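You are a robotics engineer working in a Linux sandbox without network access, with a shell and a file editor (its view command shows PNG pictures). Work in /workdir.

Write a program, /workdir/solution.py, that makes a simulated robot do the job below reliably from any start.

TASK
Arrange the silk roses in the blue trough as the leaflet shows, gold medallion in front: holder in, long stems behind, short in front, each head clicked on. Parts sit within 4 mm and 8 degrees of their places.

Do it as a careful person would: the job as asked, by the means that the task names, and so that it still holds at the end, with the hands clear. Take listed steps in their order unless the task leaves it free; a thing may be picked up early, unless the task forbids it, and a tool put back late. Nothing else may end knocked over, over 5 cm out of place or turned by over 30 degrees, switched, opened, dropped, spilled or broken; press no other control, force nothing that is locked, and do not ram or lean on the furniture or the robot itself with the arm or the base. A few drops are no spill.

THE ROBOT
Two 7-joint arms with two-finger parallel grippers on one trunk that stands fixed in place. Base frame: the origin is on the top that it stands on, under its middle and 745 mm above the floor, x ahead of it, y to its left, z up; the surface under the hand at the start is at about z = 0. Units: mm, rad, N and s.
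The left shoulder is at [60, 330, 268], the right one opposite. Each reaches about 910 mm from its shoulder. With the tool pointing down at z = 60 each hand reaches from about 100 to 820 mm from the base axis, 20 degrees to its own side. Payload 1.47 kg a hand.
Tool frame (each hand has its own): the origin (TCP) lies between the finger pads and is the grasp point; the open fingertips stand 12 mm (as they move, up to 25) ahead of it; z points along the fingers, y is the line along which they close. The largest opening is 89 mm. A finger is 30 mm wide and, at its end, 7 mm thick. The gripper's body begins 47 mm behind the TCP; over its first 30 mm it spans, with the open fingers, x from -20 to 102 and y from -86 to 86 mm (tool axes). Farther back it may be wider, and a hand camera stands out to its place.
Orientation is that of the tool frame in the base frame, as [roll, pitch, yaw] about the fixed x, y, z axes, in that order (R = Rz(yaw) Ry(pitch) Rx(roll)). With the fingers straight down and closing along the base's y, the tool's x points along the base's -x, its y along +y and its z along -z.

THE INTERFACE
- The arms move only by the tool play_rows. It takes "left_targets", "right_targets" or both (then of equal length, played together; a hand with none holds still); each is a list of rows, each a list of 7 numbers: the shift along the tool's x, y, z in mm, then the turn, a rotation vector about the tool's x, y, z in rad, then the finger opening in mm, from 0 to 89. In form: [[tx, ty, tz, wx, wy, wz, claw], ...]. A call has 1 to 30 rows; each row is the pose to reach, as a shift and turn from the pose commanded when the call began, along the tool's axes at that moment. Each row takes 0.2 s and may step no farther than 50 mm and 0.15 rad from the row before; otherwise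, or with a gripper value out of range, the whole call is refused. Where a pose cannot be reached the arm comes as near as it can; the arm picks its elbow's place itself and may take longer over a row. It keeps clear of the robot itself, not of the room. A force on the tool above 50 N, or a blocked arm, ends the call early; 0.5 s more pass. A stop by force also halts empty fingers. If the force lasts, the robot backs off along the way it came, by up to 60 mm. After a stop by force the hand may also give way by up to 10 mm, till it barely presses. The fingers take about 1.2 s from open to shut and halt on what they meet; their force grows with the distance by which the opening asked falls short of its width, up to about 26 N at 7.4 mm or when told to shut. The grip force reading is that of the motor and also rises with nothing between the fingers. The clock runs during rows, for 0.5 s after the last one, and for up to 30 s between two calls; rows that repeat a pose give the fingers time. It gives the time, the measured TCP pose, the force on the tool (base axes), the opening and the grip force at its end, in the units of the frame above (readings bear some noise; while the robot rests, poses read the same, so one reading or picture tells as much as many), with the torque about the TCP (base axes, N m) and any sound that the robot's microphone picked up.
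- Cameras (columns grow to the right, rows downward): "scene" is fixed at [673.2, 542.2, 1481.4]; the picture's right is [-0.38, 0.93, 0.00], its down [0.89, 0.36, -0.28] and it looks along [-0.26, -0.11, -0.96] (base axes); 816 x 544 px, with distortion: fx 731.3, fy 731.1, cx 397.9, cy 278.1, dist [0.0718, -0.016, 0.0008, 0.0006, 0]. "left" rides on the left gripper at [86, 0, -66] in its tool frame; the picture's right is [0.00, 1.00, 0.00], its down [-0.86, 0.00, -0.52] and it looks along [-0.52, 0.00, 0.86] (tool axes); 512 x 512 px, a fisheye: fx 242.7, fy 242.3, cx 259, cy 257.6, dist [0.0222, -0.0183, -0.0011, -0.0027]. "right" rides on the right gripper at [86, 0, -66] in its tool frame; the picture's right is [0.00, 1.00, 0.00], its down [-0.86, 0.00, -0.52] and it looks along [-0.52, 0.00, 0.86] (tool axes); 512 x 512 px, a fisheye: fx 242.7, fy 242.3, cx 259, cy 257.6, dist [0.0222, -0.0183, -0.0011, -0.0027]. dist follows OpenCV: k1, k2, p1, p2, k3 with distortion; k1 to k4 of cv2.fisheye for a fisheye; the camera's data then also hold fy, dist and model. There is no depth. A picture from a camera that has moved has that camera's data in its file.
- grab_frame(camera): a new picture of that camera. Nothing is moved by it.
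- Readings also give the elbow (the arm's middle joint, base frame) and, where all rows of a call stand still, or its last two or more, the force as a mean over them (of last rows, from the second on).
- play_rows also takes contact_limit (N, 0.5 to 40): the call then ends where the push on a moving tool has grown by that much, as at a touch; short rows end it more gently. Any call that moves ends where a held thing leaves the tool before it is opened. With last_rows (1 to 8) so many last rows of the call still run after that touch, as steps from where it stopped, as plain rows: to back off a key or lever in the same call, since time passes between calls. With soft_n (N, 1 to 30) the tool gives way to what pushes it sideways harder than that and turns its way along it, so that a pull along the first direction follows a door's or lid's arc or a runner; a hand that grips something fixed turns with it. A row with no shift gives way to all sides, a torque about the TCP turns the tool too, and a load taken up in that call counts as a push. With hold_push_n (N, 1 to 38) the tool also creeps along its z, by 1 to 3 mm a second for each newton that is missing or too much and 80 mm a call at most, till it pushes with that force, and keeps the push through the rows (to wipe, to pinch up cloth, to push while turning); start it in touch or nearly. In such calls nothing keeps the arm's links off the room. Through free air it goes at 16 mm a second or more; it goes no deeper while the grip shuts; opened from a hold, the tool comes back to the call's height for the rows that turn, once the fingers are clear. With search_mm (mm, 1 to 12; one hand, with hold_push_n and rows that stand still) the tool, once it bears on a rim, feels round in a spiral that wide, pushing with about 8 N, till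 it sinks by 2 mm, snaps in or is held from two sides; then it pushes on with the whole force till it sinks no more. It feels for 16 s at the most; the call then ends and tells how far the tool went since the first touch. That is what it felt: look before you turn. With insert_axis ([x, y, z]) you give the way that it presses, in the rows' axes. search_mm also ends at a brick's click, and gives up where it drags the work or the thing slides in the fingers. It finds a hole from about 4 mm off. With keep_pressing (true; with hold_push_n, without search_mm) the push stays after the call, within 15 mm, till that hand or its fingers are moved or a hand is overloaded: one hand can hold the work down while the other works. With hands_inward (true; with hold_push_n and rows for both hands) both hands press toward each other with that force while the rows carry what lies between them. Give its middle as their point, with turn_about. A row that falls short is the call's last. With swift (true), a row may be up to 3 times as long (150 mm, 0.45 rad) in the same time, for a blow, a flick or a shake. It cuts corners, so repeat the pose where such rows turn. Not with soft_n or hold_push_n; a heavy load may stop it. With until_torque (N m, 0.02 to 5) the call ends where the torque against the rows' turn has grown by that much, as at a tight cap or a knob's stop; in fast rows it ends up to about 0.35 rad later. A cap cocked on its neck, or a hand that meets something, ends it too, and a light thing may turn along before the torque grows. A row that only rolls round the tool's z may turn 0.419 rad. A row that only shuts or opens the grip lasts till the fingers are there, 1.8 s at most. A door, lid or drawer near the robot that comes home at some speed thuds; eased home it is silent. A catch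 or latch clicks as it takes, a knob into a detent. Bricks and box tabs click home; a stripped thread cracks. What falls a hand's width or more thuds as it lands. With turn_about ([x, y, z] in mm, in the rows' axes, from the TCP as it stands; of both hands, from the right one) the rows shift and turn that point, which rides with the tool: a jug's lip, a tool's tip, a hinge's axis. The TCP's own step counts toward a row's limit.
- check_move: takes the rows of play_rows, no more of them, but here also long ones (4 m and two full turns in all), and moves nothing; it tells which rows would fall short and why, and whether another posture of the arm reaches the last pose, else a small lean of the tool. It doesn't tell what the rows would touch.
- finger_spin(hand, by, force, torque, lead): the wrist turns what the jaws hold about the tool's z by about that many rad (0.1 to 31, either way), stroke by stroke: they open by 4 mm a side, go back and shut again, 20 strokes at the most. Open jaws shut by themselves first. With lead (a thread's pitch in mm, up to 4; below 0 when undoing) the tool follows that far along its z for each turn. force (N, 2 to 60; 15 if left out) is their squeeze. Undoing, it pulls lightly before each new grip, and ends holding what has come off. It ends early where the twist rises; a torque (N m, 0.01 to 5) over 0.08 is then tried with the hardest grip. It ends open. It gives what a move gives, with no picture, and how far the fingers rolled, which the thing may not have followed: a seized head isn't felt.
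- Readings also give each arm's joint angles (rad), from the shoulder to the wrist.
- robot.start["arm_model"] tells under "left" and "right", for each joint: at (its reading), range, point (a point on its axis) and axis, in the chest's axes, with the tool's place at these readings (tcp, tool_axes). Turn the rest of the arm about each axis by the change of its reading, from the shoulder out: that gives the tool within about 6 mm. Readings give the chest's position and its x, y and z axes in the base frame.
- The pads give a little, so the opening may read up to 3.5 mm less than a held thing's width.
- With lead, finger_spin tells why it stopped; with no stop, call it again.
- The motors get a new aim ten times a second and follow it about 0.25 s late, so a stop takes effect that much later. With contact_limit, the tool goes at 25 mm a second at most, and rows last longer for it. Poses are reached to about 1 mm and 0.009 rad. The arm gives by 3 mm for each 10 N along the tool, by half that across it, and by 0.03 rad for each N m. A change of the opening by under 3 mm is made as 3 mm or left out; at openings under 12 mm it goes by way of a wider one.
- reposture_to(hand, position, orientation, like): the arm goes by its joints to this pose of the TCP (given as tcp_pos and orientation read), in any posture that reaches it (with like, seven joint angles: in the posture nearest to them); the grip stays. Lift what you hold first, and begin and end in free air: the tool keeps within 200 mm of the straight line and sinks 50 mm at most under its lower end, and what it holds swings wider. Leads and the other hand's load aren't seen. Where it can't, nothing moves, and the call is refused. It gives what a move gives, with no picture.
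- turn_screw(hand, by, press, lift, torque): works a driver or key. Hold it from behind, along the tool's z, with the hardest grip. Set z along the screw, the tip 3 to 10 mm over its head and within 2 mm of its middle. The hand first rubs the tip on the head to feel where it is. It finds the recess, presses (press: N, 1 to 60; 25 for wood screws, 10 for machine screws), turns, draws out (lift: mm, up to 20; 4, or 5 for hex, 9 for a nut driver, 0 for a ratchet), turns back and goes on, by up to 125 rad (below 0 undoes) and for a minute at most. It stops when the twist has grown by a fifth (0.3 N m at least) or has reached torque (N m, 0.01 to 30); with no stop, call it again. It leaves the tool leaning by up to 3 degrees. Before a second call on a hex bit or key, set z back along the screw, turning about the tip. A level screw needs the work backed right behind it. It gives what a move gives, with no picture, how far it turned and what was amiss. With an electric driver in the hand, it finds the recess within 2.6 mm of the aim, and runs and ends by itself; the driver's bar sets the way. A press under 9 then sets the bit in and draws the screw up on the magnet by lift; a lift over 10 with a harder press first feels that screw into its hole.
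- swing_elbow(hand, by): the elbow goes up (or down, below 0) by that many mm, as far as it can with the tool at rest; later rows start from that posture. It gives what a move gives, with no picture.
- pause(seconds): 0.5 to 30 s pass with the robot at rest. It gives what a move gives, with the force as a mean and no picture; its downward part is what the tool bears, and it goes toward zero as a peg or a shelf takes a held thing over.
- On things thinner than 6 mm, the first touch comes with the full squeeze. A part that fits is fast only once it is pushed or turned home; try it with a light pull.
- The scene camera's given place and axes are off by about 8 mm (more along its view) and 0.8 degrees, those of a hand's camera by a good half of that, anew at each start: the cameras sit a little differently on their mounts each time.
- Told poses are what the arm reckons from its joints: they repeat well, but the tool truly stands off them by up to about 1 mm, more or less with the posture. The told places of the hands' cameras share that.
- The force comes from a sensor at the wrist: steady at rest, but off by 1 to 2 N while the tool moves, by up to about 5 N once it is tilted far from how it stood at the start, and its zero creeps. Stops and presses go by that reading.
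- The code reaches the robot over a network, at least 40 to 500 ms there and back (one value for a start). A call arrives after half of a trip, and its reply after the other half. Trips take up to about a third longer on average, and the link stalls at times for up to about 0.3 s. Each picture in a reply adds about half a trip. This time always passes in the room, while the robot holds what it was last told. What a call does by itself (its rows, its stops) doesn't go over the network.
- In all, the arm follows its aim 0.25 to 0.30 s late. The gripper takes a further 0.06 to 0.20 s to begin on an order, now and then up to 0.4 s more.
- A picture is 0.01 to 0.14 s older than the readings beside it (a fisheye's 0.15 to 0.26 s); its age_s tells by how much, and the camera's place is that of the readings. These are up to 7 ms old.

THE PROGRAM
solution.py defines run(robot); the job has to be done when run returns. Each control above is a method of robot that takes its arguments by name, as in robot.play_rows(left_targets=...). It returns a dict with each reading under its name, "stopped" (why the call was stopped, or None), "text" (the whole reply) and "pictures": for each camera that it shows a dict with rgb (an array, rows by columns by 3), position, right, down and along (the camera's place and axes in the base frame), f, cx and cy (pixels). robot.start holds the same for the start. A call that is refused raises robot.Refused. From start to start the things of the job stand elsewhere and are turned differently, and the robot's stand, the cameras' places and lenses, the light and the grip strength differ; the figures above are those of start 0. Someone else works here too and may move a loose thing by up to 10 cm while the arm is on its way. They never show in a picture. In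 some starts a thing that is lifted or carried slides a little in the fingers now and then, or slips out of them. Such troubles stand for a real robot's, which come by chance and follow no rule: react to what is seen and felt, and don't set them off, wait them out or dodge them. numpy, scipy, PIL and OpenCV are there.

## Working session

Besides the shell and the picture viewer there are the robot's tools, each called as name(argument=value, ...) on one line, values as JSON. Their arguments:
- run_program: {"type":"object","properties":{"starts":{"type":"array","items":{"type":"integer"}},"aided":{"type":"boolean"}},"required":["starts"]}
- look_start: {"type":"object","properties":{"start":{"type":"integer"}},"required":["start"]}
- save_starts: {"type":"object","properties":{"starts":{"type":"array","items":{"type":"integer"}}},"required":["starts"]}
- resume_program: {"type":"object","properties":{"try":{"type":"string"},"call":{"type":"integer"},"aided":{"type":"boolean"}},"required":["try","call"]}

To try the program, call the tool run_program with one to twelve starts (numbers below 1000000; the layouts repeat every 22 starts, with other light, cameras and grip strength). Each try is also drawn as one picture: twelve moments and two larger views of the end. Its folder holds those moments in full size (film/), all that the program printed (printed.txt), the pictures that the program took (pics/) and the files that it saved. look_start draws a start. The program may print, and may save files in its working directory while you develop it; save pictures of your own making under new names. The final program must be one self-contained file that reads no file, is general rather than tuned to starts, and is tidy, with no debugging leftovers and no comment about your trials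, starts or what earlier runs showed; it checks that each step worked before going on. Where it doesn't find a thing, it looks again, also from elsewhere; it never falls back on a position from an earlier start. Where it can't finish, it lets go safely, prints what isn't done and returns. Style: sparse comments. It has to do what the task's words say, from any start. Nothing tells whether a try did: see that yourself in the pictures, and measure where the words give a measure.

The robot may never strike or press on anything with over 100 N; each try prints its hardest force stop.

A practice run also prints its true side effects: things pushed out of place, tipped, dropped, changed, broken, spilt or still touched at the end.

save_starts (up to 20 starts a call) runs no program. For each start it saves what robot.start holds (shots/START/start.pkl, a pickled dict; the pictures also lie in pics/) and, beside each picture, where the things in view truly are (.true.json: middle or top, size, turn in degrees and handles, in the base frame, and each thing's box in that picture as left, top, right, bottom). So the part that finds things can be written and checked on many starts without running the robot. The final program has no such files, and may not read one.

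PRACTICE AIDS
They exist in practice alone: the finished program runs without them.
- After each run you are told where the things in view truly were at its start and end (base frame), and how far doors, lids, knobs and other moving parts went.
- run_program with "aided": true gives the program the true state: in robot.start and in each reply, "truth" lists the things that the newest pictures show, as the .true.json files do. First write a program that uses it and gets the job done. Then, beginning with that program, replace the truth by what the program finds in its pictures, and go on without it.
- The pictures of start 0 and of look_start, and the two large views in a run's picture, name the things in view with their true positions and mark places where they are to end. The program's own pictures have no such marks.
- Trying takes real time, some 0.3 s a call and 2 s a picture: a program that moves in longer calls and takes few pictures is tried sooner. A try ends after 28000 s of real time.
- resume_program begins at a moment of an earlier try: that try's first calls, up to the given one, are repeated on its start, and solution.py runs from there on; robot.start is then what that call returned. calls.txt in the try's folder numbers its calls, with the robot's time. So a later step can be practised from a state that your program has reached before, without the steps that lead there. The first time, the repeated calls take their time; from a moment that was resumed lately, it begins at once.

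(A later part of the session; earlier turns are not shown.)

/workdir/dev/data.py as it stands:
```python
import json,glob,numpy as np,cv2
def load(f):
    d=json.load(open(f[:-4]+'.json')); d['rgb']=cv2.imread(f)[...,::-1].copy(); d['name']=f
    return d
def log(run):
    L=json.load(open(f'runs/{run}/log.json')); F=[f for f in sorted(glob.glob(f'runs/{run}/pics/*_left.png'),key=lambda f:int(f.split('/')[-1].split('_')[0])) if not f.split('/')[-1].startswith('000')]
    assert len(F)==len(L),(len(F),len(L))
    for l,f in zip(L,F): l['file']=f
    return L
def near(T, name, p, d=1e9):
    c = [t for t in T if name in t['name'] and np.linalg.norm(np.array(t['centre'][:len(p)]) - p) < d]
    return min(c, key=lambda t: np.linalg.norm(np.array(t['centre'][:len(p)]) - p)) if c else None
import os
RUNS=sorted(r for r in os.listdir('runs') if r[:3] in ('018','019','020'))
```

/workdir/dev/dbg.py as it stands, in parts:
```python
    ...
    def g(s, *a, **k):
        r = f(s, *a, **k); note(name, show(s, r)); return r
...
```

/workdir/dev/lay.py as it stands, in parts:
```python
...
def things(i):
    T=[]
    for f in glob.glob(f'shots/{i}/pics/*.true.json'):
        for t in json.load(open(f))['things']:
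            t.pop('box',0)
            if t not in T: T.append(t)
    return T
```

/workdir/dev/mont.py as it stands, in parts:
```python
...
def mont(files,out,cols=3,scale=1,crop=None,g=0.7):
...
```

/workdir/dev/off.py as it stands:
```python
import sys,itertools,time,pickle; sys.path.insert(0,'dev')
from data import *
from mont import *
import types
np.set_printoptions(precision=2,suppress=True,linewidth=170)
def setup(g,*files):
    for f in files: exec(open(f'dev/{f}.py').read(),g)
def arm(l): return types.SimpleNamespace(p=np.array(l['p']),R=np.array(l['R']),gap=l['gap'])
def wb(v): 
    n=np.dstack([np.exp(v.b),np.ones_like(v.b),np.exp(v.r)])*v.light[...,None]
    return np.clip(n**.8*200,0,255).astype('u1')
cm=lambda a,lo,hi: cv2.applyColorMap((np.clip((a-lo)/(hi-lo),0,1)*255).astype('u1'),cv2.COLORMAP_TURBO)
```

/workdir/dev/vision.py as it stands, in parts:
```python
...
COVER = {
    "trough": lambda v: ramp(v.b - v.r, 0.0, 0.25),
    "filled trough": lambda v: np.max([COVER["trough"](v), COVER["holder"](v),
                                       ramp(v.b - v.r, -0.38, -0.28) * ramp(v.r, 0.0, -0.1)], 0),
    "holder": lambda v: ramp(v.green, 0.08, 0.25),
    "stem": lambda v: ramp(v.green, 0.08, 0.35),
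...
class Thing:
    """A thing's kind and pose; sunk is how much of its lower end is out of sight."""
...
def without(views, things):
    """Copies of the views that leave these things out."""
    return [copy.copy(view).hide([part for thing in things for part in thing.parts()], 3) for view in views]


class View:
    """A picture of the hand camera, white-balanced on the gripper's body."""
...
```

```bash
cd /workdir; cat dev/final.py dev/mont.py; cat > dev/x1.py <<'E'
from off import *
setup(globals(),'motion','vision')
L=log('037_start319')
ims=[]
for i in (93,94):
    l=L[i]; v=View(load(l['file']),arm(l),np.array(l['mount']))
    pl=[Thing(k,p,np.array(R)) for k,p,R in l['placed']]
    w=without([v],pl)[0]
    c=COVER['filled trough'](v)
    a=wb(v); b=np.dstack([c*255]*3).astype('u1'); b[~w.open]=(b[~w.open]*.3+[0,0,120]).astype('u1')
    ims.append(np.hstack([a,b]))
cv2.imwrite('v/a.png',np.vstack(ims))
E
python dev/x1.py
```

```text
import sys,json,numpy as np
for run in sys.argv[1:]:
    try: T=json.load(open(f'runs/{run}/log.json'))[-1]['truth']
    except Exception as e: print(run,e); continue
    tr=[t for t in T if 'trough' in t['name']][0]; a=np.radians(tr['yaw']); R=np.array([[np.cos(a),np.sin(a)],[-np.sin(a),np.cos(a)]])
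    loc=lambda t:R@(np.array(t['centre'][:2])-tr['centre'][:2]); out=[]; 
    h=[t for t in T if 'holder' in t['name']][0]; out.append('holder %.1f'%np.linalg.norm(loc(h)))
    for key in ('rose stem','silk'):
        e=[]
        for x in (-66,0,66):
            for y in (28,-28):
                c=[t for t in T if key in t['name'] and np.linalg.norm(loc(t)-[x,y])<15]
                if not c: e.append('--'); continue
                t=c[0]; z={('rose stem',28):108,('rose stem',-28):91,('silk',28):185,('silk',-28):150}[key,y]
                col={(0,28):'red',(0,-28):'yellow'}.get((x,y),'white' if y>0 else 'pink') if key=='silk' else ('long' if y>0 else 'short')
                dy=(t['yaw']-tr['yaw']+90)%180-90
                e.append('%.1f'%np.linalg.norm(loc(t)-[x,y])+('/t%d'%t['tilt'] if t['tilt'] else '')+('/y%d'%dy if abs(dy)>4 else '')+('/Z%d'%(t['centre'][2]-z) if abs(t['centre'][2]-z)>1 else '')+('' if col in t['name'] else '/WRONG'))
        out.append(' '.join(e))
    print(run,' | '.join(out))
import sys,cv2,numpy as np,glob
def br(a,g=0.7):
    a=a.astype(np.float32)/255
    m=np.percentile(a.max(2),99)
    return np.clip((a/max(m,.2))**g*255,0,255).astype('uint8')
def mont(files,out,cols=3,scale=1,crop=None,g=0.7):
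    ims=[]
    for f in files:
        a=cv2.imread(f) if isinstance(f,str) else f
        if crop: a=a[crop[1]:crop[3],crop[0]:crop[2]]
        a=br(a,g) if g else a
        a=cv2.resize(a,None,fx=scale,fy=scale,interpolation=cv2.INTER_CUBIC if scale>=1 else cv2.INTER_AREA)
        if isinstance(f,str): cv2.putText(a,f.split('/')[-1][:-4],(4,16),0,0.55,(0,255,255),1)
        ims.append(a)
    h=max(a.shape[0] for a in ims); w=max(a.shape[1] for a in ims)
    ims=[np.pad(a,((0,h-a.shape[0]),(0,w-a.shape[1]),(0,0))) for a in ims]
    while len(ims)%cols: ims.append(np.zeros_like(ims[0]))
    cv2.imwrite(out,np.vstack([np.hstack(ims[i:i+cols]) for i in range(0,len(ims),cols)]))
```

View /workdir/v/a.png

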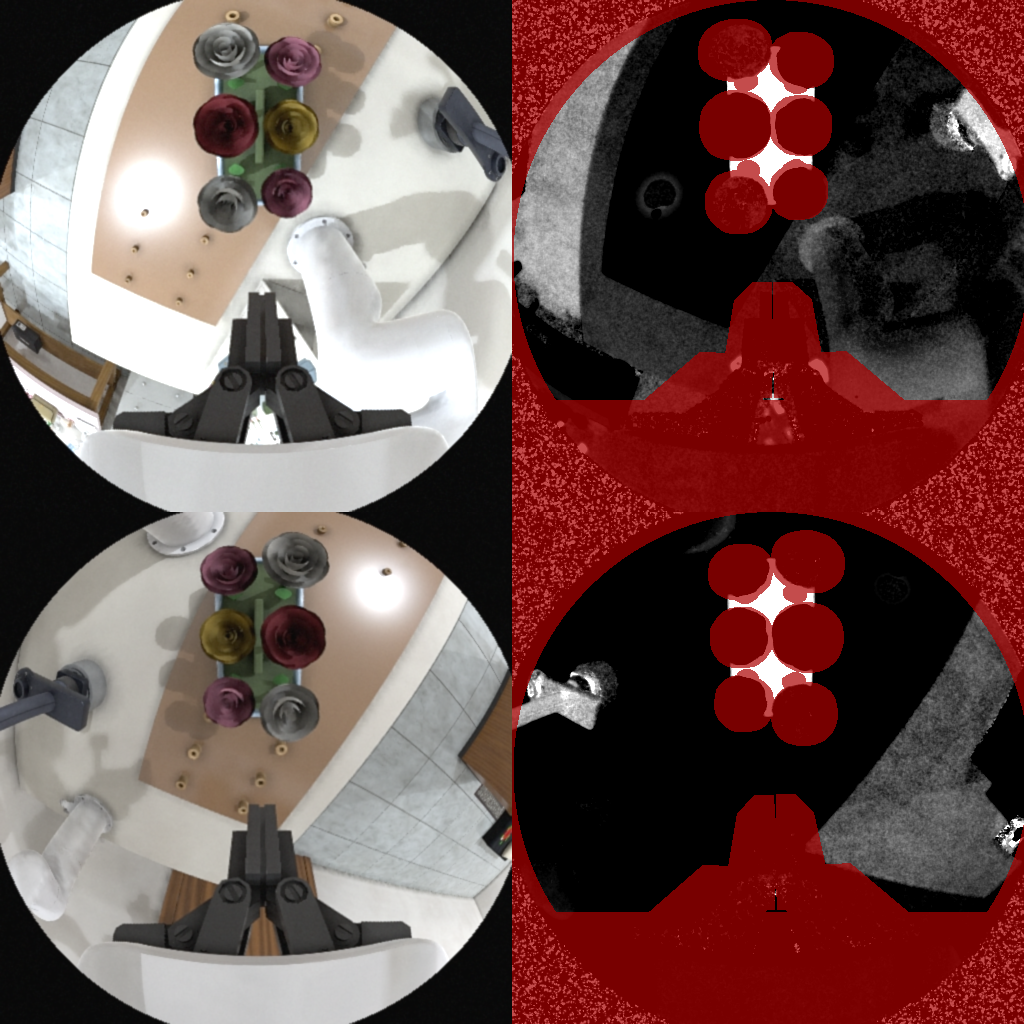

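```bash
cd /workdir; ls runs/036_start20 runs/036_start20/pics | head -30; cat runs/036_start20/printed.txt; ls shots; cat dev/lay.py
```

```text
runs/036_start20:
calls.txt
film
film.png
pics
printed.txt
solution.py

runs/036_start20/pics:
000_left.json
000_left.png
000_right.json
000_right.png
000_scene.json
000_scene.png
009_left.json
009_left.png
012_left.json
012_left.png
014_left.json
014_left.png
016_left.json
016_left.png
019_left.json
019_left.png
021_left.json
021_left.png
024_left.json
024_left.png
026_left.json
long stem: none is seen
long stem: none is seen
long stem: none is seen
long stem: none is seen
not done: long stem
yellow head: none is seen
yellow head: none is seen
yellow head: none is seen
yellow head: none is seen
not done: yellow head
not done: white head
0
1
10
11
12
13
14
15
16
17
18
19
2
3
31
36
38
4
5
58
6
60
7
8
9
import json,glob,numpy as np
def things(i):
    T=[]
    for f in glob.glob(f'shots/{i}/pics/*.true.json'):
        for t in json.load(open(f))['things']:
            t.pop('box',0)
            if t not in T: T.append(t)
    return T
```

look_start(start=20)

```text
time_s: 0.0
left_tcp_pos: [415.0, 488.5, 328.7]
left_orientation: [3.141, 0.0, 3.141]
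left_ft_force: [0.0, 0.0, 0.0]
left_moment: [0.0, 0.0, 0.0]
left_finger_gap: 88.7
left_gripper_force: 0.2
left_joint angles: [-1.087, -0.37, 0.55, 2.059, 0.194, 1.403, 2.541]
left_elbow: [54.0, 260.1, 557.2]
right_tcp_pos: [386.5, 60.1, 282.4]
right_orientation: [3.141, 0.0, -3.14]
right_ft_force: [0.0, 0.0, 0.0]
right_moment: [0.0, 0.0, 0.0]
right_finger_gap: 88.7
right_gripper_force: 0.0
right_joint angles: [0.792, 0.105, 0.086, 1.761, -0.01, 1.278, -2.264]
right_elbow: [115.0, -268.1, 553.9]
chest position: [0.1, -0.1, 268.0]
chest axes: [[1.0, 0.0, 0.0], [0.0, 1.0, 0.0], [0.0, 0.0, 1.0]]
pictures: runs/038_start20/pics/000_scene.png, runs/038_start20/pics/000_right.png, runs/038_start20/pics/000_left.png
```

View /workdir/runs/038_start20/pics/000_scene.png

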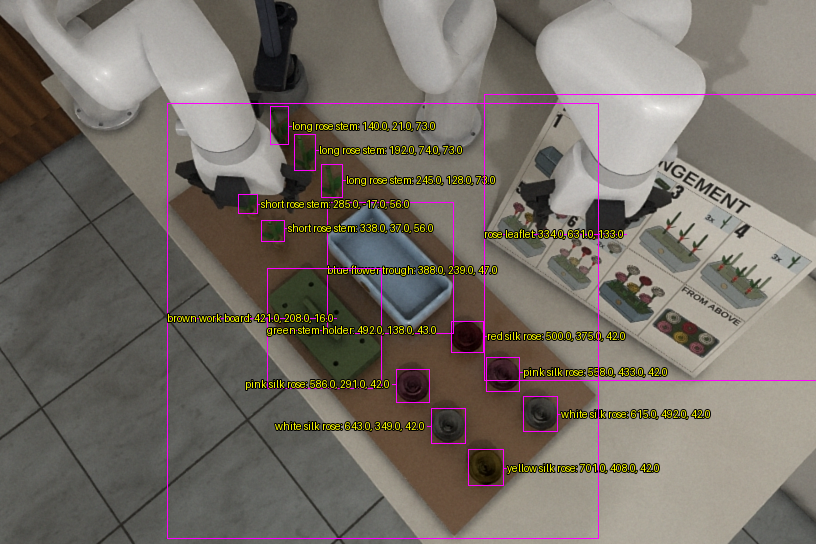

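save_starts(starts=[20,21,42,64,86,108])

```text
shots/20: start.pkl, pics/000_scene.true.json, pics/000_right.true.json, pics/000_left.true.json
shots/21: start.pkl, pics/000_scene.true.json, pics/000_right.true.json, pics/000_left.true.json
shots/42: start.pkl, pics/000_scene.true.json, pics/000_right.true.json, pics/000_left.true.json
shots/64: start.pkl, pics/000_scene.true.json, pics/000_right.true.json, pics/000_left.true.json
shots/86: start.pkl, pics/000_scene.true.json, pics/000_right.true.json, pics/000_left.true.json
shots/108: start.pkl, pics/000_scene.true.json, pics/000_right.true.json, pics/000_left.true.json
```

```bash
cd /workdir; cat > dev/x2.py <<'E'
import sys; sys.path.insert(0,'dev')
from lay import *
import pickle
for i in list(range(22))+[42,64,86,108]:
    T=things(i); g=lambda k:[t for t in T if k in t['name']]
    st=pickle.load(open(f'shots/{i}/start.pkl','rb'))
    b=g('board')[0]; l=(g('leaflet') or [dict(centre=0,yaw=0,size=0)])[0]; tr=g('trough')[0]
    print(i,'board',b['centre'],b['yaw'],b['size'],'| leaf',l['centre'],l['yaw'],'| tr',tr['centre'][:2],tr['yaw'],'| cam',np.round(st['pictures']['scene']['position']), 'L',np.round(st['left_tcp_pos']),'R',np.round(st['right_tcp_pos']))
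print(set(t['name'] for i in range(22) for t in things(i)))
print(things(20))
E
python dev/x2.py
```

```text
0 board [339.0, 344.0, 16.0] 93.0 [760.0, 320.0, 31.0] | leaf 0 0 | tr [280.0, 357.0] 123.0 | cam [ 673.  542. 1481.] L [409. 464. 326.] R [462.  29. 352.]
1 board [350.0, 270.0, 16.0] 88.0 [760.0, 320.0, 31.0] | leaf 0 0 | tr [306.0, 272.0] 88.0 | cam [ 538.  679. 1148.] L [409. 493. 326.] R [385.  70. 356.]
2 board [350.0, 310.0, 16.0] 89.0 [760.0, 320.0, 31.0] | leaf 0 0 | tr [305.0, 311.0] 89.0 | cam [ 955. 1030. 1152.] L [422. 483. 286.] R [462.  10. 346.]
3 board [352.0, 271.0, 16.0] 89.0 [760.0, 320.0, 31.0] | leaf [11.0, 619.0, 133.0] 72.0 | tr [307.0, 272.0] 89.0 | cam [1109. 1150.  870.] L [367. 525. 323.] R [ 550. -330.  323.]
4 board [302.0, 280.0, 16.0] 91.0 [760.0, 320.0, 31.0] | leaf 0 0 | tr [257.0, 279.0] 91.0 | cam [804. 951. 838.] L [416. 484. 277.] R [455.  84. 282.]
5 board [348.0, 325.0, 16.0] 86.0 [760.0, 320.0, 31.0] | leaf 0 0 | tr [303.0, 328.0] 86.0 | cam [ 614.  504. 1132.] L [364. 429. 372.] R [463.  13. 345.]
6 board [346.0, 339.0, 16.0] 89.0 [760.0, 320.0, 31.0] | leaf 0 0 | tr [304.0, 350.0] 93.0 | cam [ 538.  258. 1141.] L [383. 513. 308.] R [391.  15. 368.]
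7 board [354.0, 349.0, 16.0] 92.0 [760.0, 320.0, 31.0] | leaf [23.0, 639.0, 133.0] 95.0 | tr [309.0, 347.0] 92.0 | cam [ 612.  489. 1118.] L [ 68. 730. 326.] R [388.  55. 284.]
8 board [352.0, 278.0, 16.0] 90.0 [760.0, 320.0, 31.0] | leaf [23.0, 669.0, 133.0] 82.0 | tr [307.0, 278.0] 90.0 | cam [ 621.  584. 1120.] L [187. 710. 319.] R [386.  66. 343.]
9 board [348.0, 328.0, 16.0] 87.0 [760.0, 320.0, 31.0] | leaf [-47.0, 619.0, 133.0] 87.0 | tr [303.0, 331.0] 87.0 | cam [ 650. 1074.  777.] L [187. 710. 337.] R [455.  82. 300.]
10 board [321.0, 307.0, 16.0] 92.0 [760.0, 320.0, 31.0] | leaf 0 0 | tr [257.0, 328.0] -75.0 | cam [ 983. -471. 1003.] L [419. 454. 301.] R [386.  64. 366.]
11 board [318.0, 237.0, 16.0] 91.0 [760.0, 320.0, 31.0] | leaf 0 0 | tr [263.0, 199.0] -61.0 | cam [ 744.  685. 1454.] L [423. 442. 303.] R [506.   2. 316.]
12 board [350.0, 279.0, 16.0] 90.0 [760.0, 320.0, 31.0] | leaf [59.0, 650.0, 133.0] 88.0 | tr [305.0, 280.0] 90.0 | cam [ 834.  328. 1450.] L [361. 556. 375.] R [462.  29. 274.]
13 board [349.0, 247.0, 16.0] 86.0 [760.0, 320.0, 31.0] | leaf 0 0 | tr [305.0, 249.0] 86.0 | cam [ 564.  442. 1167.] L [410. 492. 285.] R [536.   6. 266.]
14 board [356.0, 328.0, 16.0] 91.0 [760.0, 320.0, 31.0] | leaf 0 0 | tr [311.0, 327.0] 91.0 | cam [ 750.  578. 1471.] L [393. 506. 318.] R [389.  48. 290.]
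15 board [339.0, 314.0, 16.0] 87.0 [760.0, 320.0, 31.0] | leaf 0 0 | tr [287.0, 340.0] -102.0 | cam [ 742.  369. 1104.] L [373. 551. 364.] R [386.  68. 362.]Traceback (most recent call last):
  File "/workdir/dev/x2.py", line 7, in <module>
    b=g('board')[0]; l=(g('leaflet') or [dict(centre=0,yaw=0,size=0)])[0]; tr=g('trough')[0]
      ~~~~~~~~~~^^^
IndexError: list index out of range
```

```bash
cd /workdir; sed -i 's/b=g(.board.)\[0\]/b=(g("board") or [dict(centre=0,yaw=0,size=0)])[0]/; s/tr=g(.trough.)\[0\]/tr=(g("trough") or [dict(centre=[0,0],yaw=0)])[0]/' dev/x2.py; python dev/x2.py | tail -12
```

```text
16 board 0 0 0 | leaf [22.0, 658.0, 133.0] 97.0 | tr [299.0, 312.0] 90.0 | cam [ 705.  254. 1146.] L [186. 710. 369.] R [462.  30. 338.]
17 board [352.0, 313.0, 16.0] 88.0 [760.0, 320.0, 31.0] | leaf 0 0 | tr [307.0, 314.0] 88.0 | cam [ 769.  430. 1444.] L [372. 521. 319.] R [455.  87. 298.]
18 board [396.0, 300.0, 16.0] 90.0 [760.0, 320.0, 31.0] | leaf 0 0 | tr [351.0, 300.0] 90.0 | cam [ 603.  541. 1150.] L [378. 450. 335.] R [458.  67. 271.]
19 board 0 0 0 | leaf 0 0 | tr [349.0, 191.0] 87.0 | cam [ 672.  281. 1229.] L [449. 482. 351.] R [ 550. -330.  216.]
20 board [421.0, 208.0, 16.0] 46.0 [760.0, 320.0, 31.0] | leaf [334.0, 631.0, 133.0] 56.0 | tr [388.0, 239.0] 46.0 | cam [ 784.  282. 1095.] L [415. 488. 329.] R [386.  60. 282.]
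21 board [364.0, 328.0, 16.0] 89.0 [760.0, 320.0, 31.0] | leaf [-30.0, 660.0, 133.0] 84.0 | tr [319.0, 329.0] 89.0 | cam [ 562.  328. 1149.] L [186. 710. 292.] R [389.  50. 308.]
42 board [421.0, 208.0, 16.0] 46.0 [760.0, 320.0, 31.0] | leaf [334.0, 631.0, 133.0] 56.0 | tr [388.0, 239.0] 46.0 | cam [1045.  500.  894.] L [427. 487. 330.] R [463.   5. 352.]
64 board [421.0, 208.0, 16.0] 46.0 [760.0, 320.0, 31.0] | leaf [334.0, 631.0, 133.0] 56.0 | tr [388.0, 239.0] 46.0 | cam [ 752.  301. 1106.] L [374. 520. 344.] R [462.  19. 270.]
86 board [421.0, 208.0, 16.0] 46.0 [760.0, 320.0, 31.0] | leaf [334.0, 631.0, 133.0] 56.0 | tr [388.0, 239.0] 46.0 | cam [951. 514. 960.] L [368. 387. 306.] R [390.  41. 335.]
108 board [421.0, 208.0, 16.0] 46.0 [760.0, 320.0, 31.0] | leaf [334.0, 631.0, 133.0] 56.0 | tr [388.0, 239.0] 46.0 | cam [1376.  690.  989.] L [410. 452. 292.] R [458.  66. 271.]
{'short rose stem', 'blue flower trough', 'white silk rose', 'long rose stem', 'pink silk rose', 'rose leaflet', 'red silk rose', 'brown work board', 'yellow silk rose', 'green stem holder'}
[{'name': 'blue flower trough', 'centre': [388.0, 239.0, 47.0], 'size': [210.0, 105.0, 76.0], 'yaw': 46.0, 'tilt': 0, 'foot_top_z': [9.0, 85.0]}, {'name': 'green stem holder', 'centre': [492.0, 138.0, 43.0], 'size': [194.0, 89.0, 68.0], 'yaw': 46.0, 'tilt': 0, 'foot_top_z': [9.0, 77.0]}, {'name': 'long rose stem', 'centre': [140.0, 21.0, 73.0], 'size': [45.0, 20.0, 128.0], 'yaw': 136.0, 'tilt': 0, 'foot_top_z': [9.0, 137.0]}, {'name': 'long rose stem', 'centre': [192.0, 74.0, 73.0], 'size': [45.0, 20.0, 128.0], 'yaw': 136.0, 'tilt': 0, 'foot_top_z': [9.0, 137.0]}, {'name': 'long rose stem', 'centre': [245.0, 128.0, 73.0], 'size': [45.0, 20.0, 128.0], 'yaw': 136.0, 'tilt': 0, 'foot_top_z': [9.0, 137.0]}, {'name':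 'short rose stem', 'centre': [233.0, -70.0, 56.0], 'size': [45.0, 20.0, 93.0], 'yaw': 136.0, 'tilt': 0, 'foot_top_z': [9.0, 102.0]}, {'name': 'short rose stem', 'centre': [285.0, -17.0, 56.0], 'size': [45.0, 20.0, 93.0], 'yaw': 136.0, 'tilt': 0, 'foot_top_z': [9.0, 102.0]}, {'name': 'short rose stem', 'centre': [338.0, 37.0, 56.0], 'size': [45.0, 20.0, 93.0], 'yaw': 136.0, 'tilt': 0, 'foot_top_z': [9.0, 102.0]}, {'name': 'white silk rose', 'centre': [643.0, 349.0, 42.0], 'size': [49.0, 49.0, 41.0], 'yaw': 46.0, 'tilt': 0, 'foot_top_z': [21.0, 62.0]}, {'name': 'red silk rose', 'centre': [500.0, 375.0, 42.0], 'size': [49.0, 49.0, 41.0], 'yaw': 46.0, 'tilt': 0, 'foot_top_z': [21.0, 62.0]}, {'name': 'white silk rose', 'centre': [615.0, 492.0, 42.0], 'size': [49.0, 49.0, 41.0], 'yaw': 46.0, 'tilt': 0, 'foot_top_z': [21.0, 62.0]}, {'name': 'pink silk rose', 'centre': [586.0, 291.0, 42.0], 'size': [49.0, 49.0, 41.0], 'yaw': 46.0, 'tilt': 0, 'foot_top_z': [21.0, 62.0]}, {'name': 'yellow silk rose', 'centre': [701.0, 408.0, 42.0], 'size': [49.0, 49.0, 41.0], 'yaw': 46.0, 'tilt': 0, 'foot_top_z': [21.0, 62.0]}, {'name': 'pink silk rose', 'centre': [558.0, 433.0, 42.0], 'size': [49.0, 49.0, 41.0], 'yaw': 46.0, 'tilt': 0, 'foot_top_z': [21.0, 62.0]}, {'name': 'rose leaflet', 'centre': [334.0, 631.0, 133.0], 'size': [420.0, 193.0, 265.0], 'yaw': 56.0, 'tilt': 0, 'foot_top_z': [0.0, 265.0]}, {'name': 'brown work board', 'centre': [421.0, 208.0, 16.0], 'size': [760.0, 320.0, 31.0], 'yaw': 46.0, 'tilt': 0, 'foot_top_z': [0.0, 31.0]}]
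```

```bash
cd /workdir; cat > dev/x3.py <<'E'
import sys; sys.path.insert(0,'dev')
from lay import *
from mont import *
for i in range(22):
    T=things(i); g=lambda k:[t for t in T if k in t['name']]
    if not g('board'): continue
    b=g('board')[0]; a=np.radians(b['yaw']); R=np.array([[np.cos(a),np.sin(a)],[-np.sin(a),np.cos(a)]])
    loc=lambda t:(R@(np.array(t['centre'][:2])-b['centre'][:2])).round().astype(int).tolist()+[int(t['yaw']-b['yaw'])]
    print(i,'H',[loc(t) for t in g('holder')],'T',[loc(t) for t in g('trough')],'L',[loc(t) for t in g('leaflet')])
    al=np.array([loc(t)[:2] for t in g('rose stem')]); ah=np.array([loc(t)[:2] for t in g('silk')])
    if len(al) and len(ah): print('     stems',al.min(0),al.max(0),'heads',ah.min(0),ah.max(0))
ims=[cv2.imread(f'shots/{i}/pics/000_scene.png') for i in list(range(22))+[42,64,86]]
mont([cv2.resize(a,(390,260),interpolation=cv2.INTER_AREA) for a in ims],'v/a.png',5)
E
python dev/x3.py
```

```text
0 H [[0, -100, 0]] T [[16, 58, 30]] L []
     stems [-331  -60] [-180   70] heads [175 -61] [339  60]
1 H [[30, -83, -181]] T [[0, 44, 0]] L []
     stems [-330  -59] [-180   72] heads [174 -63] [339  58]
2 H [[0, -100, 0]] T [[0, 45, 0]] L []
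     stems [-330  -59] [-179   72] heads [175 -63] [340  58]
3 H [[1, -100, 0]] T [[0, 45, 0]] L [[342, 347, -17]]
     stems [-330  -62] [-179   69] heads [175 -58] [340  63]
4 H [[-1, -100, 0]] T [[0, 45, 0]] L []
     stems [-331  -59] [-180   72] heads [174 -63] [339  59]
5 H [[1, -100, 0]] T [[0, 45, 0]] L []
     stems [-331  -61] [-179   70] heads [175 -59] [340  62]
6 H [[0, -100, 0]] T [[10, 42, 4]] L []
     stems [-330  -60] [-179   71] heads [175 -62] [339  59]
7 H [[23, -102, -197]] T [[0, 45, 0]] L [[301, 321, 3]]
     stems [-331  -61] [-180   70] heads [174 -61] [338  60]
8 H [[0, -100, 0]] T [[0, 45, 0]] L [[391, 329, -8]]
     stems [-330  -61] [-180   69] heads [175 -59] [339  61]
9 H [[0, -100, 0]] T [[1, 45, 0]] L [[270, 410, 0]]
     stems [-347  -59] [-164   71] heads [175 -61] [339  60]
10 H [[1, -100, 0]] T [[23, 63, -167]] L []
     stems [-330  -60] [-179   71] heads [175 -60] [339  60]
11 H [[-1, -100, 0]] T [[-37, 56, -152]] L []
     stems [-331  -61] [-180   70] heads [174 -60] [339  61]
12 H [[0, -100, 0]] T [[1, 45, 0]] L [[371, 291, -2]]
     stems [-330  -59] [-179   72] heads [175 -62] [340  59]
13 H [[1, -100, 0]] T [[-1, 44, 0]] L []
     stems [-330  -63] [-180   69] heads [174 -59] [339  63]
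14 H [[0, -100, 0]] T [[0, 45, 0]] L []
     stems [-348  -61] [-180   81] heads [175 -59] [339  61]
15 H [[0, -100, 0]] T [[23, 53, -189]] L []
     stems [-330  -60] [-180   71] heads [175 -62] [339  59]
17 H [[0, -100, 0]] T [[-1, 45, 0]] L []
     stems [-331  -61] [-180   70] heads [175 -59] [339  62]
18 H [[0, -100, 0]] T [[0, 45, 0]] L []
     stems [-348  -61] [-180   69] heads [175 -60] [339  60]
20 H [[-1, -100, 0]] T [[-1, 45, 0]] L [[244, 356, 10]]
     stems [-331  -59] [-180   72] heads [174 -62] [339  59]
21 H [[26, -87, -177]] T [[0, 45, 0]] L [[325, 400, -5]]
     stems [-330  -58] [-179   72] heads [174 -61] [339  59]
```

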